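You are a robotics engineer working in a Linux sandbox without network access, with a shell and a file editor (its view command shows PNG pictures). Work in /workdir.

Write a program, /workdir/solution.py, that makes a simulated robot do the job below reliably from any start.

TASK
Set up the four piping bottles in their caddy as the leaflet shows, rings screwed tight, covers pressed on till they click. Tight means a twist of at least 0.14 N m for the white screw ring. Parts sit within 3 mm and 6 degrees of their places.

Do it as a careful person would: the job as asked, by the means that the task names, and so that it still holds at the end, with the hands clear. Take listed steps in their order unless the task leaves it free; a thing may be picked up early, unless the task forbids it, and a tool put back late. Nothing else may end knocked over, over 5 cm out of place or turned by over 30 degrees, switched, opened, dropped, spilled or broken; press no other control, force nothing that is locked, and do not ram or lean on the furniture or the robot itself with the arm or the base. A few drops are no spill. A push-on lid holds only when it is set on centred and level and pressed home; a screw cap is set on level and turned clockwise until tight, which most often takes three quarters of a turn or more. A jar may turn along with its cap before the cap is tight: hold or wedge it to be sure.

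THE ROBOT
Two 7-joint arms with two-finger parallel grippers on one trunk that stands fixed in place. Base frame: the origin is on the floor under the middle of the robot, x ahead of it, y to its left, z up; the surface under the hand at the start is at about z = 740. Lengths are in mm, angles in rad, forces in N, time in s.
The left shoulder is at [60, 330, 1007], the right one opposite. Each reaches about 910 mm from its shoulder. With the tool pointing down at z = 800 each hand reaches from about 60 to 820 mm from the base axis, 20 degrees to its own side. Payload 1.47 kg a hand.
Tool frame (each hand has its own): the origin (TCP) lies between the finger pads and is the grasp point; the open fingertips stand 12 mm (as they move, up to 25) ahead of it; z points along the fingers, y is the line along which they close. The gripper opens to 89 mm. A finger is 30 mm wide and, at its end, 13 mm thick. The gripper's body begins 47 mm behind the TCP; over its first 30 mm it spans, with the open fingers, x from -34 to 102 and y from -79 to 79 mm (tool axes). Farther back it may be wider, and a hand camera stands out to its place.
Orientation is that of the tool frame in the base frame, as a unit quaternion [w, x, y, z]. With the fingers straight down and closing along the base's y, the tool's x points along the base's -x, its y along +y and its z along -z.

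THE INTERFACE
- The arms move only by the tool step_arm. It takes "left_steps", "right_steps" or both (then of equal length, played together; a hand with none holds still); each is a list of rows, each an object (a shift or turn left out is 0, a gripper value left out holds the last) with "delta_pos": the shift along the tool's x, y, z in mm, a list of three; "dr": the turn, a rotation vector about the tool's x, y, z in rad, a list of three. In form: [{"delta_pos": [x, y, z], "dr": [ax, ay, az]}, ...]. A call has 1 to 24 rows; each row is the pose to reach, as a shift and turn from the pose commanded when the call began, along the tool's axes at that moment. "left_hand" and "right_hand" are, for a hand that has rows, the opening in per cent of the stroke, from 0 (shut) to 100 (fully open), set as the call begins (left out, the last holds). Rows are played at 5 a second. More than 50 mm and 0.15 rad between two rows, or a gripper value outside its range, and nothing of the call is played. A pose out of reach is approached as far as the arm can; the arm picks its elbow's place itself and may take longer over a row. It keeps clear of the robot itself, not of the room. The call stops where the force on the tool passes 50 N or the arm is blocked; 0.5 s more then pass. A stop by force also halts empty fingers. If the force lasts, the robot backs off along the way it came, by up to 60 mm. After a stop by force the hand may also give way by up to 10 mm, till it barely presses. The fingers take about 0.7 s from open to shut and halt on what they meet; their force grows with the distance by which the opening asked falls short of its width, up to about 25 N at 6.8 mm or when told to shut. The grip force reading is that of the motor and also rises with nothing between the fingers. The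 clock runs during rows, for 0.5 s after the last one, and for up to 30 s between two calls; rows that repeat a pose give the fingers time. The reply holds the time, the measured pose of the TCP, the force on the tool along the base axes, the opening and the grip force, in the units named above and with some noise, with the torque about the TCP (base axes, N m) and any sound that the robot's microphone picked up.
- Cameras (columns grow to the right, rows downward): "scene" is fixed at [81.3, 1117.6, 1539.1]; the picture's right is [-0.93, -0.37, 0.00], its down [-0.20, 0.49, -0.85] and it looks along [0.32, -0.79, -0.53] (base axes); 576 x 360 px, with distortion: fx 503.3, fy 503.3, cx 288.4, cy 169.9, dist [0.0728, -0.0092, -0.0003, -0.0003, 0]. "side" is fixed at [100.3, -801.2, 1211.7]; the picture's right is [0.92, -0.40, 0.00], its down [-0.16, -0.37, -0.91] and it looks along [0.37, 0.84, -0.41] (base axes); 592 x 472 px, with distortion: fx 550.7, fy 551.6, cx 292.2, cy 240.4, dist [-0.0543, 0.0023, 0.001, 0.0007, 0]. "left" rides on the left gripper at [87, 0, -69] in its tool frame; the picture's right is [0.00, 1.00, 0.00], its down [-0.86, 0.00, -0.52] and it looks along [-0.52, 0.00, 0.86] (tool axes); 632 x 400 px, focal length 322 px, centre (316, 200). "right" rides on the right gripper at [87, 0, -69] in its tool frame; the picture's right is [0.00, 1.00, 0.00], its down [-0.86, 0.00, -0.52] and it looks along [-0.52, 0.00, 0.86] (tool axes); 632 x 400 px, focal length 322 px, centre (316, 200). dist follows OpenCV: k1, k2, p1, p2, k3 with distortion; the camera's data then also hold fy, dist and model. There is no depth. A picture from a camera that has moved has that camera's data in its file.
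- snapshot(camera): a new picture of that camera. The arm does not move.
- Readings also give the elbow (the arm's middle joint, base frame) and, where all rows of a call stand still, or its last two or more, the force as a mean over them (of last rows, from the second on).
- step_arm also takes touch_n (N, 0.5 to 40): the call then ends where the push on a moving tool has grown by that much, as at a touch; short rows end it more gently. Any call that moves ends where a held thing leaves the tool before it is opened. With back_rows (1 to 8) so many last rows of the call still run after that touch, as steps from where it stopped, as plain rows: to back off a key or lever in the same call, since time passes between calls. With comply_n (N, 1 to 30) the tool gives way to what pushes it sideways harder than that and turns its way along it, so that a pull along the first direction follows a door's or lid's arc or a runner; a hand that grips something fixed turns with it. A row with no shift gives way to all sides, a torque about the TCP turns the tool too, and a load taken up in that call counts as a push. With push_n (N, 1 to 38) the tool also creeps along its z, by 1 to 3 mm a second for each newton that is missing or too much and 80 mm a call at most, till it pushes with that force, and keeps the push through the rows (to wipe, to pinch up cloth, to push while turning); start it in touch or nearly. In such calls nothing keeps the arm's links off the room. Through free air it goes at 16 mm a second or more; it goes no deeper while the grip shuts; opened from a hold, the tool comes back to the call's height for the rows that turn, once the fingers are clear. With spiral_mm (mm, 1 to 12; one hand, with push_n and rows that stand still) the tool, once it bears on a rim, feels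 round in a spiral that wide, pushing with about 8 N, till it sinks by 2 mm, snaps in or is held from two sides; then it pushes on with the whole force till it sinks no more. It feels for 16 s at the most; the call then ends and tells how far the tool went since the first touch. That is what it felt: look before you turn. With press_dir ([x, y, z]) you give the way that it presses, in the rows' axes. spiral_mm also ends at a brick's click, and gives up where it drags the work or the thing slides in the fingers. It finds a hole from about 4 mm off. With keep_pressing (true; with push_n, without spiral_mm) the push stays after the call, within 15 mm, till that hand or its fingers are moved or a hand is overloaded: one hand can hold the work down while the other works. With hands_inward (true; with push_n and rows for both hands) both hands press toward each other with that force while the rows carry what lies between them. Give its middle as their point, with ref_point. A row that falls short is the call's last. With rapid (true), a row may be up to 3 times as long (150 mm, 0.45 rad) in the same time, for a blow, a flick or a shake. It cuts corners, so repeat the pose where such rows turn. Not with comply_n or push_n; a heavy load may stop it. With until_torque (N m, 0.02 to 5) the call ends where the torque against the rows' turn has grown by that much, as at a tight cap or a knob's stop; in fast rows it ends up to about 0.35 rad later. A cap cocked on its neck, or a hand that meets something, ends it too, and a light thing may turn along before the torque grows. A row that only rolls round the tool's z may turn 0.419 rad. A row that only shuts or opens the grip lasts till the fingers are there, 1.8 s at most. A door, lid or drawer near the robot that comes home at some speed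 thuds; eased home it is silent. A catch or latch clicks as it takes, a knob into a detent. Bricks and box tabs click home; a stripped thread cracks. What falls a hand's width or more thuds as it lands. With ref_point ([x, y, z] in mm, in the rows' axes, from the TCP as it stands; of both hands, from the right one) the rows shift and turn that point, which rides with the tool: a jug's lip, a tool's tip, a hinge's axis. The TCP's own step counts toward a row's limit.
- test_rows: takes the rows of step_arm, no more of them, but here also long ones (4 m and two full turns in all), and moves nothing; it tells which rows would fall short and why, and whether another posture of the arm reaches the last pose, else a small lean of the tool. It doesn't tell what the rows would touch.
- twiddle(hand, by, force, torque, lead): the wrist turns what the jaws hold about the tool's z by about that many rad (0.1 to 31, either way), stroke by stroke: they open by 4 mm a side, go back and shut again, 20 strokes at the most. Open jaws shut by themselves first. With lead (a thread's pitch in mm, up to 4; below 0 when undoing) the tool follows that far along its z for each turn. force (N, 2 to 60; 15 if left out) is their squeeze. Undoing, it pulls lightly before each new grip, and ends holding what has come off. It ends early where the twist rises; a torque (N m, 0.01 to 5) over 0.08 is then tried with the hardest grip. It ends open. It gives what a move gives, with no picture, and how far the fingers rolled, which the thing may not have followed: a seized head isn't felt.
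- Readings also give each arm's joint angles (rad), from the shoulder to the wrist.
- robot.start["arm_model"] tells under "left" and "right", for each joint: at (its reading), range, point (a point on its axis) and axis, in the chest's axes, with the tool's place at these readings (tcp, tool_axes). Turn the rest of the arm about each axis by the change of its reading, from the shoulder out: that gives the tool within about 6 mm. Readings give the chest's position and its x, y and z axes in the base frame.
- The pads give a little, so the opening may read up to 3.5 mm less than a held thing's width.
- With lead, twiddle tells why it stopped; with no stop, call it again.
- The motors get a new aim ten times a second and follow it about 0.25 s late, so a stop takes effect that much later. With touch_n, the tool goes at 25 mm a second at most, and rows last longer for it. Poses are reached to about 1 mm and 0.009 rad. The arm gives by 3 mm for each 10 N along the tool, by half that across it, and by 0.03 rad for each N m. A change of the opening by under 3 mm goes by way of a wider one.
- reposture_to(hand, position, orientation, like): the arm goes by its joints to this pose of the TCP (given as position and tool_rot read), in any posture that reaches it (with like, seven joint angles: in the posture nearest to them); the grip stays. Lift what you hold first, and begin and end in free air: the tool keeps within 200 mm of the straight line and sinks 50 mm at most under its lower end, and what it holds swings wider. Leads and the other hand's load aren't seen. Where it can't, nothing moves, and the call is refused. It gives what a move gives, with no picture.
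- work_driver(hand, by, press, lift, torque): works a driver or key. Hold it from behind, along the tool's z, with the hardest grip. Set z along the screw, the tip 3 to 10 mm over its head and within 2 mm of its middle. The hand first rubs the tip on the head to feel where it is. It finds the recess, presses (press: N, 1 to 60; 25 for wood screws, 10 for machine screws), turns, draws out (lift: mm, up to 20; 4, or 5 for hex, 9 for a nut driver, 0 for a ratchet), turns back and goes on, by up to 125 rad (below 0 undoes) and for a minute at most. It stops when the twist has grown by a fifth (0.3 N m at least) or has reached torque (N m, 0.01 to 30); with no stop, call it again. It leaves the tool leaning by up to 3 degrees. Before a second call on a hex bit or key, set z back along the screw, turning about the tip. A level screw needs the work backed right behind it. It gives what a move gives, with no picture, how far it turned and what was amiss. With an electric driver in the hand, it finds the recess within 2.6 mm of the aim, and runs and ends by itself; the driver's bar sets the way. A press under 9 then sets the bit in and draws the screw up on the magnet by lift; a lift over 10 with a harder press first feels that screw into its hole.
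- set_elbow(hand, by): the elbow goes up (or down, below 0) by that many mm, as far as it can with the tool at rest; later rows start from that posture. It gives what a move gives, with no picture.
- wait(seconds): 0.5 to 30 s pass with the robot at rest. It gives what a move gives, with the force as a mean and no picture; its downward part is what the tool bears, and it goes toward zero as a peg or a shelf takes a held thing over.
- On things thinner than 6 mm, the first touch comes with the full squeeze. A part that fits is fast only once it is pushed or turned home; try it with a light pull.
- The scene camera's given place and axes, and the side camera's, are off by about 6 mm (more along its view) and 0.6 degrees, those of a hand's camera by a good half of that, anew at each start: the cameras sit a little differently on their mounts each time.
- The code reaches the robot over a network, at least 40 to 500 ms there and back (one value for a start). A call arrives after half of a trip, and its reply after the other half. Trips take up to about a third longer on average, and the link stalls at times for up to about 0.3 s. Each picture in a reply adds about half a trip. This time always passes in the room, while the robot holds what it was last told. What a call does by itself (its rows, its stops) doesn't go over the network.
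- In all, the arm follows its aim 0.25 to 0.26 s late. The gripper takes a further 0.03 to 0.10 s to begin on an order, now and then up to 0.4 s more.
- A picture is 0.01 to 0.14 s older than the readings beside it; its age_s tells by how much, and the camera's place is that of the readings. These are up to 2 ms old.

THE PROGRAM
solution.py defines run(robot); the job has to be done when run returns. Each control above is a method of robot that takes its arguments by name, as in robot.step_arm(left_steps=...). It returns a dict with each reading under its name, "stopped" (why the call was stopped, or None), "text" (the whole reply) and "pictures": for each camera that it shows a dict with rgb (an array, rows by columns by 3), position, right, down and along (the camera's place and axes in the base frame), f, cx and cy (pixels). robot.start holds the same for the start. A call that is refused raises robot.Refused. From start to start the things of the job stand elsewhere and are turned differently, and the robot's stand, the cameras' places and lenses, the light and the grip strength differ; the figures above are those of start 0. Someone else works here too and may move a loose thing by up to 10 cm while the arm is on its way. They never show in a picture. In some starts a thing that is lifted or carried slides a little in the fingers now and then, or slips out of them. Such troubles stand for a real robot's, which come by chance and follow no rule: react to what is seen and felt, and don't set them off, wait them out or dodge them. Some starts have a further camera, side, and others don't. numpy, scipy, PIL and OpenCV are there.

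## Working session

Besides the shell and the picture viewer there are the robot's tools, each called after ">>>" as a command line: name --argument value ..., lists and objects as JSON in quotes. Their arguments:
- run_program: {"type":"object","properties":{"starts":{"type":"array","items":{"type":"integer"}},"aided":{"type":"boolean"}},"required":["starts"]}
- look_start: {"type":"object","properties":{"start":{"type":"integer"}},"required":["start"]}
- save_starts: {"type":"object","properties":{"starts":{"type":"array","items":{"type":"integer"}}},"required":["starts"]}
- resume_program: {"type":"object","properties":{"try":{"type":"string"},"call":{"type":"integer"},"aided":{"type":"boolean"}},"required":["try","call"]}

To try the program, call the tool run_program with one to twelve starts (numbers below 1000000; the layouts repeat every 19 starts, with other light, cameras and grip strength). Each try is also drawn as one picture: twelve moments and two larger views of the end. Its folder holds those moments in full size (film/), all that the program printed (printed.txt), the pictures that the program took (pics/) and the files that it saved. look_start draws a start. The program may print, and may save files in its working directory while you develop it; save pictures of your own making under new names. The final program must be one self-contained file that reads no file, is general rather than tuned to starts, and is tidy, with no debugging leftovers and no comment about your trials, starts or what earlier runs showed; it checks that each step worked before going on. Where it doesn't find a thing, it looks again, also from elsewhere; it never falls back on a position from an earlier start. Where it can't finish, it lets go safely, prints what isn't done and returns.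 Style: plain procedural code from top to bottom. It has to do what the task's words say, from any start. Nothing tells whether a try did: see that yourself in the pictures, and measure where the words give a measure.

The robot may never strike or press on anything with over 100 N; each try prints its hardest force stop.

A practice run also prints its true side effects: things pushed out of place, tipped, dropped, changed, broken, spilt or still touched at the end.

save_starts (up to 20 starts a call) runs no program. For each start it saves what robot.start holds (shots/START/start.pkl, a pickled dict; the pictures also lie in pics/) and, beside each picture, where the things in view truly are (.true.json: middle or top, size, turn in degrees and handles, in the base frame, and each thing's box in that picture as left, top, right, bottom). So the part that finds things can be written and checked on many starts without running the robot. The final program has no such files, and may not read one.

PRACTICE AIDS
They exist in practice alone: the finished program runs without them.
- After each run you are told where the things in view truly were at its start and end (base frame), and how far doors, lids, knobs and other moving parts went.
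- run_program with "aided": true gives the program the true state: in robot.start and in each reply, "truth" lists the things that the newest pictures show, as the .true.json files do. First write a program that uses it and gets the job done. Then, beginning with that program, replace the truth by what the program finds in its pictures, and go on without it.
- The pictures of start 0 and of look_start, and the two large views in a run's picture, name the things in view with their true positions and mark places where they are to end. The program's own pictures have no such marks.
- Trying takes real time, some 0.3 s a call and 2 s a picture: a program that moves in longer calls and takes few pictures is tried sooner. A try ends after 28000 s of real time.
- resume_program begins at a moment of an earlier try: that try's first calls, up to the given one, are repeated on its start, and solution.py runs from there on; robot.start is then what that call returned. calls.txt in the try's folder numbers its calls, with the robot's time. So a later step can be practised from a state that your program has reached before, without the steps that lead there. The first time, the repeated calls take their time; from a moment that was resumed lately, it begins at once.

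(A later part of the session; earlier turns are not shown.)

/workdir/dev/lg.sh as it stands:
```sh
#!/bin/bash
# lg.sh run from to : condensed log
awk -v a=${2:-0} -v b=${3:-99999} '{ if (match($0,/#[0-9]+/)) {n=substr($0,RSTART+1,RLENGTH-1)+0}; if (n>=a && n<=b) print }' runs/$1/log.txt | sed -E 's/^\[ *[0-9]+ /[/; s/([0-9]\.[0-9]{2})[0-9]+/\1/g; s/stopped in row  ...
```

```bash
cd /workdir; cat src/d_motion.py src/e_finding.py
```

```text
# ---------------------------------------------------------------- moving

def tool_axes(pose):
    return turn(UP * pose[3]) @ turn([0, pose[4], 0]) @ np.diag([-1.0, 1.0, -1.0])


def raised(pose, by):
    return pose + np.array([0, 0, by, 0, 0])


def at_height(pose, z):
    return raised(pose, z - pose[2])


def bearing(hand, pose):
    """The direction from the shoulder to the back of the hand."""
    return np.arctan2(*(pose[:3] - WRIST[0] * tool_axes(pose)[:, 2] - SHOULDER[hand])[1::-1])


def posture(hand, pose):
    """The joint angles, elbow and wrist for a pose, with the whole arm in one plane with the tool's axis."""
    axes, mirror = tool_axes(pose), np.array([-SIDE[hand], 1])
    way = pose[:3] - WRIST[0] * axes[:, 2] - SHOULDER[hand]
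    outward = unit(way - axes[:, 2] * (way @ axes[:, 2]))
    way, normal = way + WRIST[1] * outward, np.cross(outward, axes[:, 2])
    upper, fore = complex(*UPPER_ARM), complex(*FOREARM)
    bend = np.arccos(np.clip((way @ way - abs(upper) ** 2 - abs(fore) ** 2) / (2 * abs(upper * fore)), -1, 1))
    bend += np.angle(upper / fore)
    along = turn(-normal * np.angle(upper + fore * np.exp(1j * bend))) @ unit(way)
    frame = np.column_stack([np.cross(normal, along), normal, along])
    first = np.arctan2(*along[1::-1])
    first -= np.pi * round((first - np.arctan2(-normal[0], normal[1])) / np.pi)
    rest = turn(-UP * first) @ frame
    last = (frame @ turn([0, bend, 0])).T @ axes
    joints = np.array([first, np.arctan2(rest[0, 2], rest[2, 2]), np.arctan2(*rest[1, :2]), bend,
                       0, np.arctan2(last[0, 2], last[2, 2]), np.arctan2(*-last[1, :2])]) * np.resize(mirror, 7)
    return joints, SHOULDER[hand] + frame[:, [2, 0]] @ UPPER_ARM, SHOULDER[hand] + way


def tool_at(hand, joints):
    """The place and axes of the tool at these joint angles."""
    angles = joints * np.resize([-SIDE[hand], 1], 7)
    place, frame = SHOULDER[hand], np.eye(3)
    for order, turns, link in (("ZYZ", angles[:3], UPPER_ARM), ("Y", angles[3], FOREARM), ("ZY", angles[4:6], WRIST)):
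        frame = frame @ Rotation.from_euler(order, turns).as_matrix()
        place = place + frame[:, [2, 0]] @ link
    return place, frame @ turn(UP * (angles[6] + np.pi))


def in_reach(hand, pose):
    """Whether the pose suits the arm, with some way left to its limits, the table and both arms' pedestals."""
    joints, elbow, wrist = posture(hand, pose)
    spots = np.array([pose[:3], pose[:3] - WRIST[0] * tool_axes(pose)[:, 2]])
    own, other = (np.linalg.norm((spots - SHOULDER[name])[:, :2], axis=1).min() for name in (hand, other_hand(hand)))
    return (np.all((joints > JOINT_LIMITS[0]) & (joints < JOINT_LIMITS[1])) and own > 165 and other > 230
            and wrist[2] > world["table"] + 110 and elbow[2] > world["table"] + 220)


def nearest_hand(point):
    return min(SIDE, key=lambda hand: np.linalg.norm(point - SHOULDER[hand]))


def other_hand(hand):
    return "left" if hand == "right" else "right"


def reading(hand, name):
    return world["reading"][f"{hand}_{name}"]


def measured(hand):
    """The hand's pose as last read, and its axes."""
    axes = Rotation.from_quat(np.roll(reading(hand, "tool_rot"), -1)).as_matrix()
    yaw, lean = np.arctan2(-axes[0, 1], axes[1, 1]), np.arctan2(axes[2, 0], -axes[2, 2])
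    return np.array([*reading(hand, "position"), yaw, lean]), axes


def step(robot, hand, rows, gap=None, **options):
    """Plays rows with one hand; returns why the call was stopped, or None."""
    if gap is not None:
        options[hand + "_hand"] = float(np.clip(100 * gap / FULL_GAP, 0, 100))
    world["reading"] = robot.step_arm(**{hand + "_steps": rows}, **options)
    world["snaps"] += "snap" in world["reading"]["text"]
    return world["reading"]["stopped"]


def move(robot, hand, goal, gap=None, stride=40.0, **options):
    """Moves straight to a pose, unless it is stopped on the way."""
    for _ in range(8):
        start, axes = measured(hand)
        way = goal - start
        way[3] = wrap(way[3])
        count = int(max(np.linalg.norm(way[:3]) / stride, np.abs(way[3:]).sum() / 0.13)) + 1
        rows = [{"delta_pos": (share * way[:3] @ axes).tolist(),
                 "dr": Rotation.from_matrix(axes.T @ tool_axes(start + share * way)).as_rotvec().tolist()}
                for share in np.arange(1, min(count, 22) + 1) / count]
        stopped = step(robot, hand, rows + rows[-1:], gap, **options)
        if stopped or count <= 22 or "out of reach" in world["reading"]["text"]:
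            return


def settle(robot, hand, goal):
    """Corrects the hand's place until it reads as asked."""
    for _ in range(6):
        error = goal[:3] - measured(hand)[0][:3]
        if np.hypot(*error[:2]) < 0.6 and abs(error[2]) < 1.2:
            return
        move(robot, hand, goal - np.append(0.2 * error, [0, 0]))


def set_gap(robot, hand, gap):
    """Opens or shuts the fingers with the hand at rest; returns the opening reached."""
    step(robot, hand, [{"delta_pos": [0, 0, 0]}] * 5, gap)
    return reading(hand, "finger_gap")


def is_at(hand, pose):
    return np.linalg.norm((measured(hand)[0] - pose)[:3]) < 10


def swing(robot, hand, goal):
    """Goes by the joints to a pose in its planned posture, in legs if the hand would sag; tells if it got there."""
    end, level = posture(hand, goal)[0], min(measured(hand)[0][2], goal[2])
    for fewest in (1, 3):
        start = reading(hand, "joint angles")
        sag = max(0, level - min(tool_at(hand, joints)[0][2] for joints in np.linspace(start, end, 9)))
        for joints in np.linspace(start, end, 1 + fewest + int(np.sqrt(sag / 10)))[1:]:
            place, axes = tool_at(hand, joints)
            try:
                world["reading"] = robot.reposture_to(
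                    hand=hand, position=[*place[:2].tolist(), float(max(place[2], level))],
                    orientation=np.roll(Rotation.from_matrix(axes).as_quat(), 1).tolist(), like=joints.tolist())
            except robot.Refused:
                log('refused', fewest, hand, goal * [1, 1, 1, 57.3, 57.3], place, joints, _tb.format_exc()[-260:].strip().split("Refused")[-1])
                continue
            if world["reading"]["stopped"]:
                log('swing stopped', world["reading"]["stopped"])
                return False
        if is_at(hand, goal):
            return True
    return False


def cross(robot, hand, goal, gap=None):
    """Goes up clear of the things on the table and across to a pose; tells whether it got there."""
    start, safe = measured(hand)[0], min(goal[2], world["table"] + CRUISE - 25)
    if start[2] < safe - 10:
        move(robot, hand, at_height(start, safe))
    if gap is not None and abs(gap - reading(hand, "finger_gap")) > 2:
        set_gap(robot, hand, gap)
    return swing(robot, hand, goal)


def park_pose(hand):
    return np.array([280.0, 500.0 * SIDE[hand], world["table"] + 340, 1.2 * SIDE[hand], 0.0])


def park(robot, hand):
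    return is_at(hand, park_pose(hand)) or cross(robot, hand, park_pose(hand))


def travel(robot, hand, goal, gap=None):
    """Goes to a pose with the other hand out of the way; tells whether it got there."""
    return park(robot, other_hand(hand)) and cross(robot, hand, goal, gap)


def look(robot, hand):
    picture = robot.snapshot(camera=hand)["pictures"][hand]
    pose, axes = measured(hand)
    return make_view(picture, hand, pose[:3], axes, reading(hand, "finger_gap"))


def viewpoint(hand, point, turned, lean, z):
    """A pose at height z from which the camera sees a point clear of the fingers; None if out of reach."""
    point = np.array(point, float)
    for _ in range(8):
        pose = np.array([*point[:2], z, 0, lean])
        for _ in range(3):
            pose[3] = bearing(hand, pose) + SIDE[hand] * turned
            axes = tool_axes(pose)
            ray, camera = axes @ [-0.38, 0, 0.925], axes @ CAMERA
            pose[:3] = point + ray * (z + camera[2] - point[2]) / ray[2] - camera
        if in_reach(hand, pose):
            return pose
        point[:2] += 20 * unit(SHOULDER[hand][:2] + (350, 0) - point[:2])
    return None


def look_from(robot, hand, poses):
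    """Takes a picture from each of the poses that isn't None."""
    views = []
    for pose in poses:
        if pose is not None and travel(robot, hand, pose, FULL_GAP):
            views.append(look(robot, hand))
    return views


def survey(robot, shift=0.0):
    """Pictures of the whole table from both hands; shift gives other viewpoints."""
    views = []
    rows = [(270, 0.3), (420, 0.15), (560, 0.0), (700, -0.2)]
    for hand, columns in (("left", (430, 240, 50)), ("right", (-120, -330, -540))):
        stops = [(x, y + shift, lean) for k, y in enumerate(columns) for x, lean in rows[::(-1) ** k]]
        views += look_from(robot, hand, [viewpoint(hand, (x, y, world["table"]), 0.3, lean, world["table"] + CRUISE)
                                         for x, y, lean in stops])
    return views


# ---------------------------------------------------------------- finding things

def set_mounts(mounts, views):
    world["mount"] = dict(mounts)
    for view in views:
        aim_view(view)


def find_caddy(views, area, mounts=False):
    """The caddy, or None; with mounts, the cameras' mounts are measured on it too."""
    given, tried = dict(world["mount"]), []
    for guess in itertools.islice(propose("caddy", STANCES["caddy"][0], layers(views, area), area), 6):
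        for flip in (0, np.pi):
            set_mounts(given, views)
            near = views_of(guess, views, 10)
            caddy = fit(dict(guess, R=guess["R"] @ turn(UP * flip)), near, [6, 6, 0.1, 0, 0, 0.03],
                        (12, 6, 4, 3, 2), stacked(), mounts)
            tried.append((support(caddy, near, stacked()), caddy, world["mount"]))
    score, caddy, found_mounts = max(tried, key=lambda row: row[0], default=(0, None, given))
    set_mounts(found_mounts if score > 0.4 else given, views)
    return caddy if score > 0.4 else None


def calibrate(robot, views):
    """Measures how the cameras sit on the hands, by looking at the caddy from all round; tells if that worked."""
    caddy, more = world["caddy"], []
    top = point_of(caddy, UP * CADDY_SIZE[2])
    for hand in ("right", "left"):
        angles = zip((0.4, 1.6, 2.9, 4.2, 5.4), (0.0, 0.4, -0.15, 0.4, -0.15))
        more += look_from(robot, hand, [viewpoint(hand, top, turned, lean, world["table"] + 200)
                                        for turned, lean in angles])
    world["caddy"] = fit(caddy, more + views_of(caddy, views, 8), [5, 5, 0.3, 0, 0, 0.03],
                         (21, 12, 6, 4, 3, 2, 1.5), mounts=True)
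    set_mounts(world["mount"], views)
    return all(support(world["caddy"], [view for view in more if view["hand"] == hand]) > 0.55 for hand in SIDE)


def read_pockets(views):
    """Notes which pocket is for which flavour, by the colour of the strip beside it."""
    caddy = world["caddy"]
    strips = [[(x + along, STRIP_Y, CADDY_SIZE[2]) for along in np.linspace(-20, 20, 9)] for x in POCKET_X]
    misfits = [list(colour_misfits(caddy, views_of(caddy, views, 10), strip).values()) for strip in strips]
    pairs = zip(*optimize.linear_sum_assignment(np.square(misfits)))
    world["pockets"] = {FLAVOURS[k]: POCKET_X[pocket] for pocket, k in pairs}


def stacked():
    """The parts that are set up in the caddy."""
    return [part for stack in world["stacks"].values() for part in stack]


def near_to(thing, points, margin):
    """Which points lie in the box or cylinder round a thing, widened by margin."""
    local = (points - middle(thing)) @ thing["R"]
    if thing["kind"] in ("caddy", "bottle"):
        size = CADDY_SIZE if thing["kind"] == "caddy" else (44, 44, height("bottle"))
        return np.all(np.abs(local) < np.array(size) / 2 + margin, axis=-1)
    return ((np.hypot(local[..., 0], local[..., 1]) < SHAPES[thing["kind"]]["wall"][0][1] + margin)
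            & (np.abs(local[..., 2]) < height(thing["kind"]) / 2 + margin))


def is_sure(thing):
    return thing["score"] >= SURE[thing["kind"]]


def screens(thing):
    """The tall things that may hide a thing."""
    return stacked() + [other for other in world["things"] if other["kind"] == "bottle" and is_sure(other)
                        and not near_to(other, middle(thing), 0)]


def judged(guess, views):
    """A guess fitted to the views from several sides, with its flavour and a score for how sure it is."""
    kind, lying = guess["kind"], is_lying(guess)
    near, others, tried = views_of(guess, views, 5), screens(guess), []
    shifts = [(0, 0, 0)] + [(4, 0, 0), (-4, 0, 0), (0, 4, 0), (0, -4, 0)] * int(lying)
    for shift, flip in itertools.product(shifts, (0, np.pi) if kind in ("ring", "cover") else (0,)):
        axes = guess["R"] @ turn([0, flip, 0])
        thing = dict(guess, R=axes, p=middle(guess) + shift - axes[:, 2] * height(kind) / 2)
        thing = fit(thing, near, [3, 3, 2.5, 0.04 * lying, 0.04 * lying, 0.15], (4, 2.5, 1.5), others)
        tried.append((support(thing, near, others) - 0.02 * (axes[2, 2] < -0.7), thing))
        if tried[0][0] < 0.22:
            break
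    score, thing = max(tried, key=lambda row: row[0])
    misfits = colour_misfits(thing, near)
    flavour = min(misfits, key=misfits.get)
    return dict(thing, flavour=flavour, score=score - 0.5 * max(misfits[flavour] - 0.25, 0))


def clash(thing, other):
    """Whether two finds can't both be true."""
    if thing.get("flavour") and (thing["kind"], thing["flavour"]) == (other["kind"], other.get("flavour")):
        return True
    return near_to(thing, middle(other), 5) or near_to(other, middle(thing), 5)


def note(thing):
    """Enters a find among the loose parts, unless something surer speaks against it."""
    rivals = [other for other in world["things"] if clash(thing, other)]
    if thing["score"] > max([0.25] + [other["score"] for other in rivals]) and not any(
            clash(thing, other) for other in [world["caddy"]] + stacked()):
        world["things"] = [other for other in world["things"] if not clash(thing, other)] + [thing]


def forget(part):
    world["things"] = [other for other in world["things"] if other is not part]


def known_things():
    return [world["caddy"]] + stacked() + list(filter(is_sure, world["things"]))


def is_plausible(guess):
    """Whether a part could be there: within an arm's reach, and not inside a known thing."""
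    return (np.linalg.norm((guess["p"] - SHOULDER[nearest_hand(guess["p"])])[:2]) < 800
            and not any(clash(guess, other) for other in known_things()))


def take_stock(views, area, count, wanted=None):
    """Brings the loose parts and the clutter in an area up to date, from up to count guesses for each stance.

    The search for a kind ends when its set is complete, unless it is the wanted kind.
    """
    if len(views) < 2:
        return
    for thing in list(world["things"]):
        x, y, _ = middle(thing)
        seen = [view for view in views_of(thing, views, 5) if match(thing, view, screens(thing)) is not None]
        if area[0] < x < area[1] and area[2] < y < area[3] and len(seen) > 1:
            forget(thing)
            note(judged(thing, views))
    layer = layers(views, area)
    for kind in SURE:
        for stance in STANCES[kind]:
            guesses = filter(is_plausible, propose(kind, stance, layer, area))
            for _ in range(count):
                complete = kind != wanted and sum(thing["kind"] == kind for thing in known_things()) >= len(FLAVOURS)
                guess = None if complete else next(guesses, None)
                if guess is None:
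                    break
                note(judged(guess, views))
    update_clutter(relief(views))


def update_clutter(points):
    """Adds points to the clutter, and takes out of it what belongs to known things or is stray."""
    points = np.unique(np.round(np.vstack([world["clutter"], points]) / 2) * 2, axis=0)
    points = points[~np.any([near_to(thing, points, 13) for thing in known_things()], axis=0)]
    world["clutter"] = points[spatial.KDTree(points).query(points, 5)[0][:, -1] < 6]


def look_round(robot, point):
    """Takes stock of the neighbourhood of a point from three sides."""
    hand = nearest_hand(point)
    views = look_from(robot, hand, [viewpoint(hand, point, turned, lean, world["table"] + 200)
                                    for turned, lean in ((1.7, 0.0), (0.4, 0.2), (0.4, -0.25))])
    take_stock(views, (point[0] - 130, point[0] + 130, point[1] - 130, point[1] + 130), 15)
    log('round', point, [show(t) for t in world["things"] if np.linalg.norm(middle(t) - point) < 130])


def find(robot, kind, flavour, failed):
    """A loose part for this flavour's bottle, as just seen from close by; None if it can't be found.

    Sure, upright parts at which no grip has failed come first, then the doubtful ones, then new surveys.
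    """
    def misses(part, spots):
        return sum(np.linalg.norm((middle(part) - spot[:3])[:2]) < 35 for spot in spots)

    def rank(part):
        if not is_sure(part):
            return 0, 0, part["score"]
        return 1, -misses(part, failed) - is_lying(part), part["p"][1]

    for shift in (None, 70.0, -70.0):
        if shift:
            world["clutter"] = np.zeros((0, 3))
            take_stock(survey(robot, shift), WORKSPACE, 120, kind)
            log('survey', [show(t) for t in world["things"]])
        spots = []
        for _ in range(10):
            parts = [part for part in parts_for(kind, flavour)
                     if (is_sure(part) or not misses(part, spots)) and (shift or misses(part, failed) < 3)]
            if not parts:
                break
            spots.append(middle(max(parts, key=rank)))
            look_round(robot, spots[-1])
            for part in sorted(parts_for(kind, flavour), key=lambda part: -part["score"]):
                if misses(part, spots[-1:]) and part["score"] > LIKELY[kind]:
                    part["score"] = max(part["score"], SURE[kind])
                    update_clutter(np.zeros((0, 3)))
                    return part
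    return None


def parts_for(kind, flavour):
    return [part for part in world["things"] if part["kind"] == kind and part["flavour"] in (None, flavour)]


def find_caddy_again(robot, hand):
    """Looks for the caddy round its last known place with a free hand, and moves its stacks along with it."""
    old = world["caddy"]
    x, y, z = point_of(old, UP * CADDY_SIZE[2])
    views = look_from(robot, hand, [viewpoint(hand, (x + dx, y + dy, z), 0.4, 0.15, world["table"] + CRUISE)
                                    for dx, dy in ((-70, -90), (70, -90), (70, 90), (-70, 90))])
    stacks, world["stacks"] = world["stacks"], {}
    new = find_caddy(views, (x - 180, x + 180, y - 180, y + 180))
    world["stacks"] = stacks
    if new is not None:
        move_caddy(new)
    return new is not None


def move_caddy(new):
    old, world["caddy"] = world["caddy"], new
    for part in stacked():
        part["p"], part["R"] = point_of(new, (part["p"] - old["p"]) @ old["R"]), new["R"] @ old["R"].T @ part["R"]
```

```bash
cd /workdir; W=200 dev/lg.sh 033_start136 | grep -n "=====\|stock\|survey\|sweep\|swept" | cut -c1-260 | head -90; grep -n "thud\|held thing" runs/033_start136/moves.txt | cut -c1-200 | head -20; ls runs/033_start136 | head -20
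```

```text
1:[#79 p34] stock [530.9 92. 739.5] -0.58 [bUra0.63(418,181,799), bUpi0.61(546,318,799), bUto0.66(652,-168,799), bUch0.67(708,246,799), cUto0.78(371,-258,756), cUpi0.70(713,-413,756), cUch0.75(628,-106,
3:[#79 p34] ===== bottle toffee real 370 cpu 63
21:[#137 p52] ===== bottle chocolate real 541 cpu 75
39:[#183 p61] ===== bottle raspberry real 639 cpu 80
52:[#220 p68] ===== bottle pistachio real 720 cpu 84
65:[#253 p75] ===== nozzle toffee real 794 cpu 88
78:[#283 p82] ===== nozzle chocolate real 870 cpu 99
91:[#315 p89] ===== nozzle raspberry real 968 cpu 108
104:[#345 p96] ===== nozzle pistachio real 1043 cpu 116
117:[#375 p101] ===== nozzle pistachio real 1136 cpu 129
130:[#407 p106] ===== nozzle pistachio real 1227 cpu 141
143:[#442 p111] ===== nozzle pistachio real 1313 cpu 153
156:[#478 p116] ===== nozzle pistachio real 1424 cpu 165
169:[#515 p123] ===== ring toffee real 1524 cpu 172
183:[#545 p130] ===== tighten toffee real 1620 cpu 180
189:[#560 p132] ===== ring chocolate real 1851 cpu 181
203:[#592 p139] ===== tighten chocolate real 1938 cpu 189
209:[#610 p141] ===== ring raspberry real 2149 cpu 190
223:[#642 p148] ===== tighten raspberry real 2243 cpu 198
229:[#657 p150] ===== ring pistachio real 2468 cpu 199
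241:[#687 p155] ===== ring pistachio real 2559 cpu 212
255:[#723 p162] ===== tighten pistachio real 2642 cpu 221
261:[#738 p164] ===== cover toffee real 2852 cpu 221
274:[#770 p171] ===== press toffee real 2925 cpu 227
278:[#778 p172] ===== cover chocolate real 2948 cpu 227
287:[#808 p178] ===== cover chocolate real 3024 cpu 237
295:[#825 p182] ===== cover chocolate real 3079 cpu 248
303:[#847 p186] ===== cover chocolate real 3140 cpu 257
311:[#870 p190] ===== cover chocolate real 3203 cpu 266
312:[#922 p214] survey [nL0.28(401,455,749), cUpi0.70(714,-413,756), nU0.27(417,-242,758), cUra0.69(713,-129,756), cUch0.58(617,37,757)]
320:[#943 p218] ===== cover chocolate real 3419 cpu 331
321:[#994 p242] survey [nL0.27(397,455,750), cUpi0.70(713,-413,756), nU0.26(417,-242,758), cUra0.69(713,-129,756), cUch0.58(617,37,757)]
329:[#1019 p246] ===== cover chocolate real 3634 cpu 385
330:[#1071 p270] survey [nL0.26(398,455,749), cUpi0.69(714,-413,756), nU0.26(417,-242,758), cUra0.69(713,-129,756), cUch0.57(617,37,756)]
338:[#1089 p274] ===== cover chocolate real 3851 cpu 459
339:[#1140 p298] survey [nL0.26(396,455,750), cUpi0.69(714,-413,756), nU0.26(417,-242,757), cUra0.68(713,-129,756), cUch0.59(617,37,757)]
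347:[#1158 p302] ===== cover chocolate real 4058 cpu 540
348:[#1209 p326] survey [nL0.27(396,455,751), cUpi0.70(714,-413,756), nU0.26(417,-242,758), cUra0.68(713,-129,756), cUch0.58(617,37,757)]
356:[#1227 p330] ===== cover raspberry real 4241 cpu 620
369:[#1261 p337] ===== press raspberry real 4299 cpu 625
373:[#1270 p338] ===== cover pistachio real 4315 cpu 625
386:[#1308 p345] ===== cover chocolate real 4376 cpu 630
394:[#1328 p349] ===== cover chocolate real 4420 cpu 637
402:[#1349 p353] ===== cover chocolate real 4460 cpu 642
410:[#1370 p357] ===== cover chocolate real 4495 cpu 647
411:[#1422 p381] survey [nL0.26(394,455,751), nU0.25(417,-242,757), cUch0.54(617,37,757)]
419:[#1440 p385] ===== cover chocolate real 4650 cpu 700
420:[#1491 p409] survey [nL0.26(394,455,751), nU0.26(418,-242,757), cUch0.55(617,37,756)]
423:[#1498 p412] sweep (right, array([646.5, 25.2, 770.8, 450. , -28.6]), array([-65., 0., 0., 0., 0.]))
427:[#1514 p412] swept [-64.6 -0.1 1. 0. -0. ] None
428:[#1516 p412] ===== end real 4869 cpu 785
625:#801 p176 [ 2021] reposture_to right [492.8  92.5 960.4] F [-0.1, 0.5, -0.6] gap 0.0 {'hand': 'right', 'position': [492.4910767045471, 93.0918203528323, 959.9999999999993], 'orientation': [0.00062
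626:#802 p176 [ 2022] reposture_to right [492.8  92.3 959.9] F [0.4, -0.5, -1.1] gap 0.0 {'hand': 'right', 'position': [280.00000000000176, -500.00000000000136, 1079.9999999999993], 'orientation': [9.
calls.txt
film
film.png
k038_hover.pk
k039_seat.pk
k044_seat.pk
k049_seat.pk
k050_grip.pk
k050_seat.pk
k051_grip.pk
k051_seat.pk
k052_seated.pk
k056_hover.pk
k057_seat.pk
k058_grip.pk
k058_seat.pk
k059_seat.pk
k060_grip.pk
k060_seat.pk
k061_seated.pk
```

```bash
cd /workdir; W=220 dev/lg.sh 033_start136 | sed -n '104,168p;278,356p' | cut -c1-200; sed -n 615,632p runs/033_start136/moves.txt | cut -c1-130;  grep -n "thud\|held thing" runs/033_start136/moves.txt | rev | cut -c1-200 | rev
```

```text
[#345 p96] ===== nozzle pistachio real 1043 cpu 116
[#352 p99] round [ 489.2 -472.3 745.9] [nU0.26(428,-556,750), nL0.42(488,-473,747)]
[#352 p99] plan (right, array([ 486.3, -471.9, 766.2, 153.3, 0. ]), 33.5, 19.5, False, room 7.4)
[#357 p99] lower right left 1.1 None [-0.3, 0.1, 0.2]
[#358 p100] hover nL0.42(488,-473,747) shift [-0.8 0.4 0.1] match 0.61
[#360 p100] lower right left -0.1 None [0.3, -0.3, 0.2]
[#361 p100] lower right left 4.5 TOUCH [0.3, 0.4, -0.8]
[#365 p100] closed 18.3 27.4 [-0.1 -0.4 -0.1] [-0.7, 0.1, 0.1]
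[#368 p101] grip 0.59 [17.7 0.1 14.7] was [17.1 -0. 15.4] axis [-98.4 0.9 18. ] was [-97.8 0.1 20.7]
[#368 p101] put down [ 373.5 -123.6 769.5 141.9 -0.1] [0.6 0.1 0. 2.6 0. 0.4 1.2]
[#371 p101] lower right left 0.1 None [-0.6, -0.2, 0.1]
[#372 p101] lower right left 8.0 TOUCH [0.5, 0.3, 0.1]
[#372 p101] down [0.52, 0.11, 0.04, 2.60, -0.00, 0.41, 1.25]
[#375 p101] ===== nozzle pistachio real 1136 cpu 129
[#383 p104] round [ 374.5 -125.9 755.9] [rU0.59(469,-44,749), nU0.27(414,-243,757), nL0.51(375,-126,749)]
[#383 p104] plan (right, array([ 370.9, -123.2, 770.7, 322.2, -13.8]), 43.5, 19.5, False, room 30.0)
[#388 p104] lower right left 0.2 None [-0.1, -1.2, 0.1]
[#389 p105] hover nL0.51(375,-126,749) shift [-0.5 0.6 -0.1] match 0.66
[#391 p105] lower right left -0.9 None [-0.4, 0.9, -0.6]
[#392 p105] lower right left 2.1 None [0.1, 0.5, 0.0]
[#395 p105] closed 21.4 27.9 [-0.2 0. 0.6] [-0.5, 1.0, 0.1]
[#398 p106] grip 0.59 [-16.1 0.1 24.6] was [-15.6 0. 24.1] axis [99.9 0.3 -5.2] was [99.9 -0. -3.8]
[#398 p106] put down [ 395.6 -132.1 772.1 -18.5 67. ] [-0.4 1.1 0.8 1.6 0. 1.6 -2.4]
[#403 p106] lower right left -0.1 None [0.2, -0.2, -0.6]
[#404 p106] lower right left 16.5 TOUCH [1.5, -0.7, 1.9]
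[#404 p106] down [-0.57, 1.26, 1.03, 1.64, -0.21, 1.64, -2.20]
[#407 p106] ===== nozzle pistachio real 1227 cpu 141
[#417 p109] round [ 375. -125.6 755.9] [rU0.63(496,-172,749), rU0.59(469,-44,749), nU0.28(417,-243,756), nL0.51(367,-123,749)]
[#417 p109] plan (right, array([ 361.6, -121.6, 771.2, 341.6, -13.8]), 43.5, 19.5, False, room 30.0)
[#422 p109] lower right left -0.7 None [0.5, -0.9, -0.1]
[#423 p110] hover nL0.51(367,-123,749) shift [-1.2 0.2 -0.1] match 0.74
[#426 p110] lower right left -0.6 None [-0.5, 0.8, -1.2]
[#427 p110] lower right left 1.4 TOUCH [0.2, 1.2, 0.1]
[#430 p110] closed 21.6 28.4 [ 0.2 -0.6 0.7] [-0.1, 0.2, 0.2]
[#433 p111] grip 0.65 [-16.6 0. 23. ] was [-15.7 0. 21.5] axis [99.9 1.3 -3.2] was [100. -0.1 -2.5]
[#433 p111] put down [ 394.3 -131.7 772.3 -18.5 67. ] [-0.4 1.1 0.8 1.7 0. 1.6 -2.4]
[#438 p111] lower right left 1.6 None [0.2, 0.2, -0.3]
[#439 p111] lower right left 16.5 TOUCH [-0.3, -0.4, 0.2]
[#439 p111] down [-0.58, 1.26, 1.03, 1.65, -0.21, 1.63, -2.19]
[#442 p111] ===== nozzle pistachio real 1313 cpu 153
[#453 p114] round [ 375.6 -123.8 755.9] [rU0.60(469,-44,749), nU0.28(417,-243,756), nL0.55(359,-142,748)]
[#453 p114] plan (left, array([ 354.5, -144.5, 770.4, 25.3, -13.8]), 43.5, 19.5, False, room 30.0)
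[#459 p114] lower left left -1.0 None [0.7, -0.8, -0.5]
[#460 p115] hover nL0.55(359,-142,748) shift [-1.4 -0.1 -0. ] match 0.71
[#463 p115] lower left left -0.7 None [-0.2, 0.4, -0.1]
[#464 p115] lower left left 2.0 TOUCH [-0.9, 1.3, 1.5]
[#466 p115] closed 18.4 28.2 [-0.3 -0.4 0.2] [0.7, -1.2, -0.2]
[#469 p116] grip 0.59 [-17.5 -0.4 22.5] was [-16.4 0. 22. ] axis [100. 0.6 -2.3] was [99.9 -0.1 -4.4]
[#469 p116] put down [494.2 254.4 772.9 12. 67. ] [-0.2 1.3 0.4 0.9 -0. 2.1 -2.7]
[#474 p116] lower left left 0.4 None [0.5, 0.6, 0.1]
[#475 p116] lower left left 6.8 TOUCH [-0.8, 0.1, 0.6]
[#475 p116] down [-0.27, 1.33, 0.64, 0.90, -0.17, 2.13, -2.61]
[#478 p116] ===== nozzle pistachio real 1424 cpu 165
[#487 p119] round [475.2 249.7 755.9] [nU0.49(484,252,755)]
[#487 p119] plan (left, array([483.8, 252. , 769.5, 45. , 0. ]), 43.5, 19.5, False, room 30.0)
[#492 p119] lower left left -0.4 None [0.4, -0.8, -0.2]
[#493 p120] hover nU0.49(484,252,755) shift [-0.1 -0. 0.1] match 0.53
[#496 p120] lower left left -1.6 None [-0.7, 0.7, -0.9]
[#501 p120] closed 18.4 27.9 [ 0.6 -0.1 -0.7] [-0.6, -0.6, -0.7]
[#505 p121] seat bottle [ 1.6 0.6 -0. ] 0.48
[#506 p121] lower left left -0.9 None [0.0, -0.5, -1.2]
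[#507 p122] grip 0.59 [ 0.2 -0.3 28.6] was [ 0.3 -0. 29.3] axis [ -2.6 -0.1 -100. ] was [ 0. 0. -100.]
[#507 p122] seat bottle [ 0.2 0.1 -0. ] 0.51
[#512 p122] lower left left 5.7 TOUCH [0.1, -0.2, -0.9]
[#515 p123] seated nozzle [-0. -0.1 -1.7] 0.63
[#778 p172] ===== cover chocolate real 2948 cpu 227
[#786 p175] round [ 628.2 -105.6 756.1] [cUra0.69(713,-129,756), cUch0.73(628,-106,756)]
[#786 p175] plan (right, array([ 627.8, -105.7, 775.3, 300. , 0. ]), 48.0, 24.0, False, room 7.9)
[#791 p175] lower right left -0.3 None [0.0, 0.9, -0.1]
[#792 p176] hover cUch0.73(628,-106,756) shift [ 0.1 -0.4 0.1] match 0.82
[#796 p176] lower right left 0.3 None [-0.2, -0.5, -0.7]
[#798 p176] closed 24.3 28.1 [-0.2 0.1 0.3] [-0.8, 0.2, -0.3]
[#802 p176] swing stopped stopped (right hand): the held thing left the tool; the commanded pose is now the measured one
[#808 p178] round [492.8 92.5 740. ] []
[#808 p178] ===== cover chocolate real 3024 cpu 237
[#814 p181] round [617.4 37.2 755.8] [cDch0.55(617,37,757)]
[#814 p181] plan (left, array([614.8, 30.9, 774.4, 435. , -25.8]), 32.0, 24.0, False, room 1.0)
[#819 p181] lower left left 0.0 None [0.7, 0.0, -0.3]
[#820 p182] hover cDch0.55(617,37,757) shift [-0. 0. -0.1] match 0.62
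[#821 p182] lower left left 26.8 TOUCH [0.1, -0.6, 0.3]
[#823 p182] lower left left 27.0 TOUCH [1.4, -0.2, 0.8]
[#825 p182] lower left left 26.1 TOUCH [-0.7, -0.1, 0.3]
[#825 p182] ===== cover chocolate real 3079 cpu 248
[#834 p185] round [616.5 37.2 756.5] [cDch0.55(616,37,756)]
[#834 p185] plan (right, array([618.1, 31. , 774.3, 465. , -25.8]), 48.0, 24.0, False, room 2.6)
[#840 p185] lower right left -0.4 None [-0.3, -0.1, -1.3]
[#841 p186] hover cDch0.55(616,37,756) shift [0.6 0.5 0. ] match 0.59
[#843 p186] lower right left 26.7 TOUCH [0.3, -1.2, -0.1]
[#845 p186] lower right left 26.5 TOUCH [0.0, -1.1, 0.9]
[#847 p186] lower right left 25.2 TOUCH [-0.6, 0.2, 0.8]
[#847 p186] ===== cover chocolate real 3140 cpu 257
[#855 p189] round [616.4 37.3 756.4] [cDch0.56(616,37,756)]
[#855 p189] plan (right, array([618.1, 30.9, 774.3, 465. , -25.8]), 48.0, 24.0, False, room 2.5)
[#861 p189] lower right left -0.7 None [0.0, -0.6, -0.6]
[#862 p190] hover cDch0.56(616,37,756) shift [0.6 0.6 0. ] match 0.61
[#866 p190] lower right left 26.7 TOUCH [-0.2, -0.4, 1.5]
[#868 p190] lower right left 25.6 TOUCH [-0.6, -1.1, 0.2]
[#870 p190] lower right left 25.7 TOUCH [-0.7, 0.5, 0.3]
[#870 p190] ===== cover chocolate real 3203 cpu 266
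[#922 p214] survey [nL0.28(401,455,749), cUpi0.70(714,-413,756), nU0.27(417,-242,758), cUra0.69(713,-129,756), cUch0.58(617,37,757)]
[#929 p217] round [617.2 37. 756.5] [cDch0.56(616,37,757)]
[#929 p217] plan (left, array([614.7, 30.9, 774.4, 75. , -25.8]), 32.0, 24.0, False, room 1.0)
[#934 p217] lower left left -0.9 None [0.2, -0.1, -0.6]
[#935 p218] hover cDch0.56(616,37,757) shift [ 0.1 0. -0.1] match 0.62
[#939 p218] lower left left 26.1 TOUCH [-0.7, -0.2, 1.0]
[#941 p218] lower left left 26.1 TOUCH [-0.2, 0.1, 0.2]
[#943 p218] lower left left 25.7 TOUCH [-0.4, 0.1, -1.0]
[#943 p218] ===== cover chocolate real 3419 cpu 331
[#994 p242] survey [nL0.27(397,455,750), cUpi0.70(713,-413,756), nU0.26(417,-242,758), cUra0.69(713,-129,756), cUch0.58(617,37,757)]
[#1001 p245] round [617. 37.1 756.7] [cDch0.55(616,37,756)]
[#1001 p245] plan (right, array([618.1, 31. , 774.2, 105. , -25.8]), 48.0, 24.0, False, room 2.6)
[#1007 p245] lower right left -0.4 None [-0.4, 0.0, -0.5]
[#1008 p246] hover cDch0.55(616,37,756) shift [ 0.4 0.3 -0. ] match 0.62
[#1015 p246] lower right left 27.2 TOUCH [-0.2, -0.4, 0.8]
[#1017 p246] lower right left 25.4 TOUCH [0.5, -0.8, -0.2]
[#1019 p246] lower right left 25.1 TOUCH [0.3, 0.0, 1.4]
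[#1019 p246] ===== cover chocolate real 3634 cpu 385
[#1071 p270] survey [nL0.26(398,455,749), cUpi0.69(714,-413,756), nU0.26(417,-242,758), cUra0.69(713,-129,756), cUch0.57(617,37,756)]
[#1078 p273] round [617.1 37.1 756.2] [cDch0.56(617,37,757)]
[#1078 p273] plan (left, array([614.8, 30.9, 774.5, 75. , -25.8]), 32.0, 24.0, False, room 0.9)
[#1083 p273] lower left left 0.4 None [-0.5, -0.9, -0.1]
[#1084 p274] hover cDch0.56(617,37,757) shift [-0. -0.2 -0.1] match 0.62
[#1085 p274] lower left left 26.1 TOUCH [-0.3, -0.6, 0.6]
[#1087 p274] lower left left 26.1 TOUCH [0.1, 0.5, 0.5]
[#1089 p274] lower left left 26.0 TOUCH [-0.4, -0.8, 0.9]
[#1089 p274] ===== cover chocolate real 3851 cpu 459
[#1140 p298] survey [nL0.26(396,455,750), cUpi0.69(714,-413,756), nU0.26(417,-242,757), cUra0.68(713,-129,756), cUch0.59(617,37,757)]
[#1147 p301] round [616.8 36.9 756.6] [cDch0.55(617,37,756)]
[#1147 p301] plan (left, array([615.4, 32.9, 774.8, 75. , -17.2]), 48.0, 24.0, False, room 1.9)
[#1152 p301] lower left left 0.5 None [-0.4, 0.5, 0.6]
[#1153 p302] hover cDch0.55(617,37,756) shift [0. 0.3 0.1] match 0.61
[#1154 p302] lower left left 27.7 TOUCH [1.4, -0.3, 0.3]
[#1156 p302] lower left left 26.7 TOUCH [-0.2, 0.7, 0.4]
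[#1158 p302] lower left left 25.6 TOUCH [0.1, 0.0, 0.2]
[#1158 p302] ===== cover chocolate real 4058 cpu 540
[#1209 p326] survey [nL0.27(396,455,751), cUpi0.70(714,-413,756), nU0.26(417,-242,758), cUra0.68(713,-129,756), cUch0.58(617,37,757)]
[#1216 p329] round [617. 37.1 756.5] [cDch0.56(616,37,757)]
[#1216 p329] plan (left, array([614.7, 31. , 774.4, 75. , -25.8]), 32.0, 24.0, False, room 0.9)
[#1221 p329] lower left left 0.3 None [-0.2, -0.3, 0.1]
[#1222 p330] hover cDch0.56(616,37,757) shift [ 0.1 -0.4 -0.1] match 0.63
[#1223 p330] lower left left 26.3 TOUCH [0.1, -0.1, -0.3]
[#1225 p330] lower left left 26.6 TOUCH [0.5, -0.7, 0.7]
[#1227 p330] lower left left 25.6 TOUCH [-1.2, 0.0, 0.4]
[#1227 p330] ===== cover raspberry real 4241 cpu 620
#790 p175 [ 2002] step_arm right [ 626.6 -105.8  850.6] F [-1.4, 0.7, 0.1] gap 48.4 {'touch_n': 4.0} []
#791 p175 [ 2004] step_arm right [ 628.3 -105.4  820.3] F [0.0, 0.9, -0.1] gap 48.4 {'touch_n': 4.0} []
#793 p176 [ 2006] step_arm right [ 628.5 -105.5  820.9] F [0.0, -1.4, 0.4] gap 48.4 {} []
#794 p176 [ 2006] step_arm right [ 627.3 -106.8  821.4] F [-0.5, -0.1, 0.1] gap 48.4 {} []
#795 p176 [ 2008] step_arm right [ 627.8 -105.5  820.1] F [-0.6, 0.1, -0.1] gap 48.4 {} []
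#796 p176 [ 2011] step_arm right [ 627.8 -105.9  775.6] F [-0.2, -0.5, -0.7] gap 48.4 {'touch_n': 3.0, 'right_hand': 53.9932508436
#797 p176 [ 2012] step_arm right [ 627.8 -105.9  775.7] F [0.3, -0.5, 0.1] gap 48.4 {} []
#798 p176 [ 2014] step_arm right [ 627.7 -105.9  775.6] F [-0.8, 0.2, -0.3] gap 24.3 {'right_hand': 0.0} []
#799 p176 [ 2016] step_arm right [ 628.1 -106.4  800. ] F [0.3, 1.0, -0.8] gap 24.3 {} []
#800 p176 [ 2019] step_arm right [ 626.9 -105.6  959.7] F [0.2, 0.4, -0.2] gap 24.3 {} []
#801 p176 [ 2021] reposture_to right [492.8  92.5 960.4] F [-0.1, 0.5, -0.6] gap 0.0 {'hand': 'right', 'position': [492.4910767045
#802 p176 [ 2022] reposture_to right [492.8  92.3 959.9] F [0.4, -0.5, -1.1] gap 0.0 {'hand': 'right', 'position': [280.0000000000
#803 p176 [ 2024] reposture_to right [ 280.1 -500.7 1080. ] F [0.5, -0.7, 0.4] gap 0.0 {'hand': 'right', 'position': [280.00000000
#804 p176 [ 2026] step_arm left [ 279.7  500.4 1080. ] F [-0.1, -0.1, 0.2] gap 89.2 {'left_hand': 100.0} []
#805 p176 [ 2028] reposture_to left [509.3  90.1 940.4] F [-0.1, -0.1, 0.0] gap 89.2 {'hand': 'left', 'position': [509.60467805908
#807 p177 [ 2030] reposture_to left [412.6 109.1 939.2] F [0.9, 0.3, 1.3] gap 89.2 {'hand': 'left', 'position': [413.3429738087534
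#809 p178 [ 2035] reposture_to left [611.   21.3 939.6] F [0.2, -0.3, 0.3] gap 89.2 {'hand': 'left', 'position': [611.036333057181
#811 p179 [ 2038] reposture_to left [625.8  53.1 940.2] F [-0.6, 0.8, 0.9] gap 89.2 {'hand': 'left', 'position': [625.665832902407bash: rev: command not found
bash: rev: command not found
```

```bash
cd /workdir; cat dev/lib.py | head -80; cat dev/main_l6.py; cat dev/main_drop.py; cat src/b_models.py | sed -n 1,120p
```

```text
import glob,pickle,json,os,sys,time
for f in sorted(glob.glob('/workdir/src/[a-y]_*.py')): exec(compile(open(f).read(),f,'exec'))
np.set_printoptions(precision=2,suppress=True,linewidth=200)
sys.path.insert(0,'/workdir/dev')
from mont import mont
from tools import truth
def qR(q): return Rotation.from_quat([q[1],q[2],q[3],q[0]]).as_matrix()
def loadv(f):
    d=pickle.load(open(f,'rb')); h=d['cam']; r=d['read']
    if 'jpg' in d: d['rgb']=cv2.imdecode(d.pop('jpg'),1)
    v=make_view(d,h,np.array(r[h+'_position'],float),qR(r[h+'_tool_rot']),r[h+'_finger_gap']); v['rgb']=d['rgb']; v['file']=f; v['truth']=d.get('truth'); v['raw']=d
    return v
def loadvs(pat): return [loadv(f) for f in sorted(glob.glob('/workdir/runs/'+pat))]
def T(kind,x,y,z,yaw=0,**k): return dict(kind=kind,p=np.array([x,y,z],float),R=turn([0,0,np.radians(yaw)]),**k)
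def overlay(v,things,sc=4,box=None,others=(),size=None):
    px=np.vstack([expected_edges(t,v,others)[1] for t in things]+[np.zeros((0,2))])
    if box is None:
        c=project(v,middle(things[0])) if len(px)==0 else (px.min(0)+px.max(0))/2
        hw=int(max(20,0 if len(px)==0 else np.ptp(px,axis=0).max()/2+10)); box=(int(c[0])-hw,int(c[1])-hw,2*hw,2*hw)
    if size: sc=size/box[2]
    M=np.array([[sc,0,-box[0]*sc],[0,sc,-box[1]*sc]],float)
    im=cv2.warpAffine(np.ascontiguousarray(v['rgb'][...,::-1]),M,(int(box[2]*sc),int(box[3]*sc)),flags=cv2.INTER_CUBIC)
    for p in px: cv2.circle(im,tuple(np.round((p-box[:2])*sc).astype(int).tolist()),1,(255,0,0),-1)
    return im
def label(im,s,y=12): cv2.putText(im,s,(2,y),0,0.4,(0,0,255),1); return im
def log(*a): print(*a)
def keep(*a): pass
def mark(*a): pass
def show(t):
    return '%s%s%s%.2f(%.0f,%.0f,%.0f)' % (t['kind'][0], 'ULD'[int(round(np.degrees(np.arccos(np.clip(t['R'][2, 2], -1, 1))) / 90))], (t.get('flavour') or '')[:2], t.get('score', 0), *middle(t))
def setw(run,call):
    f=max((f for f in glob.glob('/workdir/runs/%s/w*.pk'%run) if int(f[-7:-3])<=call)); world.update(pickle.load(open(f,'rb')))
def pv(run,*ns): return [loadv(glob.glob('/workdir/runs/%s/s%03d_*.pkl'%(run,n))[0]) for n in ns]
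def kept(run,n,tag='*'): return [(f.split('_')[-1][:-3],)+pickle.load(open(f,'rb')) for f in sorted(glob.glob('/workdir/runs/%s/k%03d_%s.pk'%(run,n,tag)))]

def _MAIN(robot):
    world["reading"] = robot.start
    get_bearings(robot)
    spot = np.array([371, -602, 752.0])
    for flavour in FLAVOURS:
        world["stacks"][flavour] = [{"kind": "bottle", "flavour": flavour, "p": seat_point("bottle", flavour), "R": world["caddy"]["R"], "sunk": 40, "fast": True}]
    failed = []
    for k in range(4):
        mark('try', k)
        look_round(robot, spot)
        part = max((t for t in world["things"] if t["kind"] == "nozzle" and np.linalg.norm(middle(t) - spot) < 40), key=lambda t: t["score"])
        part["score"] = max(part["score"], 0.4); update_clutter(np.zeros((0, 3)))
        hand, grip = take(robot, part, "toffee", failed)
        if hand:
            put_down(robot, hand, dict(grip, width=reading(hand, "finger_gap")), "toffee")
            look_round(robot, spot)
            print('GOT IT', k)
            break

_LIMIT[0] = 8000
_ins, _DROPS, _RNG = insert, {"bottle": 1, "nozzle": 1, "ring": 1, "cover": 1, "caddy": 0}, [None]
def insert(robot, hand, grip, flavour):
    kind = grip["kind"]
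    if _RNG[0] is None: _RNG[0] = np.random.default_rng(int(abs(world["caddy"]["p"][0]) * 1000))
    rng = _RNG[0]
    cost, pose = plan_seat(hand, grip, flavour, obstacles(world["stacks"][flavour]))
    if cost < np.inf and _DROPS[kind] and rng.random() < 0.5:
        _DROPS[kind] -= 1
        start = measured(hand)[0]; way = np.append((pose - start)[:2], [0, 0, 0])
        share = rng.uniform(0.0, 0.5)
        if travel(robot, hand, start + share * way):
            move(robot, hand, start + (share + 0.2) * way, FULL_GAP); set_gap(robot, hand, 0)
            log('DROP', kind, measured(hand)[0][:3])
    elif cost < np.inf and _DROPS["caddy"] and rng.random() < 0.06:
        _DROPS["caddy"] = 0
        c = world["caddy"]; a = rng.uniform(0, 6.28)
        move_caddy(dict(c, p=c["p"] + rng.uniform(30, 90) * np.array([np.cos(a), np.sin(a), 0]), R=turn(UP * rng.uniform(-0.15, 0.15)) @ c["R"]))
        log('FAKE CADDY SHIFT', world["caddy"]["p"] - c["p"])
    return _ins(robot, hand, grip, flavour)


# ---------------------------------------------------------------- solid models

def girdle(z, half, corner, spacing):
    """Points and tangents round a square with rounded corners (a circle if corner equals half)."""
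    flat = 2 * (half - corner)
    side = flat + np.pi / 2 * corner
    count = max(3, round(side / spacing))
    way = (np.arange(count) + 0.5) / count * side
    spin = np.exp(1j * np.clip(way - flat, 0, None) / corner)
    place = half - corner + 1j * (np.minimum(way, flat) - flat / 2) + corner * spin
    quarters = 1j ** np.arange(4)[:, None]
    place, along = (place * quarters).ravel(), (1j * spin * quarters).ravel()
    return (np.column_stack([place.real, place.imag, np.full(len(place), z)]),
            np.column_stack([along.real, along.imag, np.zeros(len(place))]))


def inside(kind, points, inset=0.15):
    """Which points (in the part's frame) lie in its material."""
    wall, bore = np.array(SHAPES[kind]["wall"]).T, np.array(SHAPES[kind]["bore"]).T
    x, y, z = np.abs(points[..., 0]), np.abs(points[..., 1]), points[..., 2]
    half, corner = np.interp(z, wall[0], wall[1]), np.interp(z, wall[0], wall[2])
    out = np.hypot(np.maximum(x - half + corner, 0), np.maximum(y - half + corner, 0)) - corner
    hole = np.interp(z, bore[0], bore[1])
    return ((z > inset) & (z < wall[0, -1] - inset) & (out < -inset)
            & ((hole == 0) | (np.hypot(x, y) > hole + inset)))


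@functools.lru_cache(None)
def fixed_edges(kind):
    """A model's edges that don't depend on the view: points, tangents, and whether they are sharp."""
    if kind == "caddy":
        boxes = [(0, 0, *CADDY_SIZE[:2])]
        for x in POCKET_X:
            boxes += [(x, 0, POCKET_MOUTH, POCKET_MOUTH), (x, STRIP_Y, *STRIP_SIZE)]
        rows = []
        for x, y, length, width in boxes:
            for sign in (-0.5, 0.5):
                rows += [(x + s, y + sign * width, CADDY_SIZE[2], 1, 0, 0)
                         for s in np.linspace(-length / 2, length / 2, 2 + int(length / 7))[1:-1]]
                rows += [(x + sign * length, y + s, CADDY_SIZE[2], 0, 1, 0)
                         for s in np.linspace(-width / 2, width / 2, 4 + int(width / 10))[1:-1]]
        rows = np.array(rows, float)
        return rows[:, :3], rows[:, 3:], np.ones(len(rows), bool)
    shape = SHAPES[kind]
    rows = shape["marks"] + [row for row in shape["wall"] if row not in shape["marks"]]
    rings = [girdle(*row, shape["spacing"]) for row in rows]
    sharp = [np.full(len(ring[0]), row in shape["marks"]) for row, ring in zip(rows, rings)]
    return np.vstack([r[0] for r in rings]), np.vstack([r[1] for r in rings]), np.concatenate(sharp)


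def flank_lines(kind, eye):
    """Points and tangents on the lines along which the view grazes a part's wall."""
    shape = SHAPES[kind]
    points, tangents = [], []
    for (z0, half0, r0), (z1, half1, r1) in itertools.pairwise(shape["wall"]):
        count = round((z1 - z0) / shape["spacing"])
        if count == 0 or half0 - r0 != half1 - r1:
            continue
        share = (np.arange(count)[:, None] + 0.5) / count
        for centre in {(sx * (half0 - r0), sy * (half0 - r0)) for sx in (-1, 1) for sy in (-1, 1)}:
            sight = eye[:2] - centre
            cosine = (r0 + (r1 - r0) / (z1 - z0) * (eye[2] - z0)) / (np.hypot(*sight) + 1e-9)
            if abs(cosine) >= 1:
                continue
            for angle in np.arctan2(sight[1], sight[0]) + np.arccos(cosine) * np.array([-1, 1]):
                way = np.array([np.cos(angle), np.sin(angle)])
                low, high = np.append(centre + r0 * way, z0), np.append(centre + r1 * way, z1)
                points.append(low + share * (high - low))
                tangents.append(np.tile(unit(high - low), (count, 1)))
    return points, tangents


def seen_edges(kind, eye):
    """The points and tangents of a model's edges that are seen from eye (all in its frame)."""
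    points, tangents, sharp = fixed_edges(kind)
    if kind == "caddy":
        return points, tangents
    more_points, more_tangents = flank_lines(kind, eye)
    points, tangents = np.vstack([points] + more_points), np.vstack([tangents] + more_tangents)
    sharp = np.append(sharp, np.zeros(len(points) - len(sharp), bool))
    steps = np.append([-4.0, -2.0, -1.0], np.geomspace(0.7, 1.1 * height(kind) + 15, 22))
    hit = inside(kind, points[:, None] + steps[:, None] * unit(eye - points)[:, None])
    keep = ~hit[:, 3:].any(1) & (sharp | ~hit[:, :3].any(1)) & ~inside(kind, points, 0.3)
    if eye[2] > 0:
        outward = np.hypot(points[:, 0], points[:, 1]) > SHAPES[kind]["bore"][0][1] + 0.1
        keep &= (points[:, 2] > 0) | outward
    return points[keep], tangents[keep]


def streaks(eye):
    """Points and tangents on the side of a nozzle that faces eye: the steel gleams along these lines."""
    wall = np.array(SHAPES["nozzle"]["wall"]).T
    z, angle = (grid.ravel() for grid in np.meshgrid(np.arange(4.0, 29, 3), np.linspace(-0.9, 0.9, 7)))
    angle = angle + np.arctan2(eye[1], eye[0])
    outward = np.column_stack([np.cos(angle), np.sin(angle), np.zeros(len(angle))])
    low, high = (outward * np.interp(z + k, wall[0], wall[1])[:, None] + UP * (z + k)[:, None] for k in (0, 1))
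    return low, unit(high - low)


def tip_length(gap):
    """How far the fingertips stand ahead of the TCP at this opening."""
    return np.interp(gap, [0, 27, 53, 70, 89], [25, 25, 22.5, 19, 12])


def finger_boxes(gap):
    """Boxes (x0, x1, y0, y1, z0, z1 in the tool frame) round the fingers and their links."""
    tip, y = tip_length(gap), gap / 2
    boxes = [(-15, 15, y, y + 7, tip - 40, tip), (-9, 9, y, y + 13, tip - 40, tip - 9),
             (-15, 15, y, y + 19, tip - 55, tip - 38), (-15, 15, y + 3, y + 32, tip - 70, tip - 52)]
    return boxes + [(x0, x1, -y1, -y0, z0, z1) for x0, x1, y0, y1, z0, z1 in boxes]


# ---------------------------------------------------------------- pictures

def make_view(picture, hand, tcp, tool, gap):
    """A picture with what is needed to measure in it."""
    image = cv2.GaussianBlur(np.asarray(picture["rgb"], np.float32), (0, 0), 0.8)
    dx, dy = (cv2.Sobel(image, cv2.CV_32F, *order) / 8 for order in ((1, 0), (0, 1)))
```

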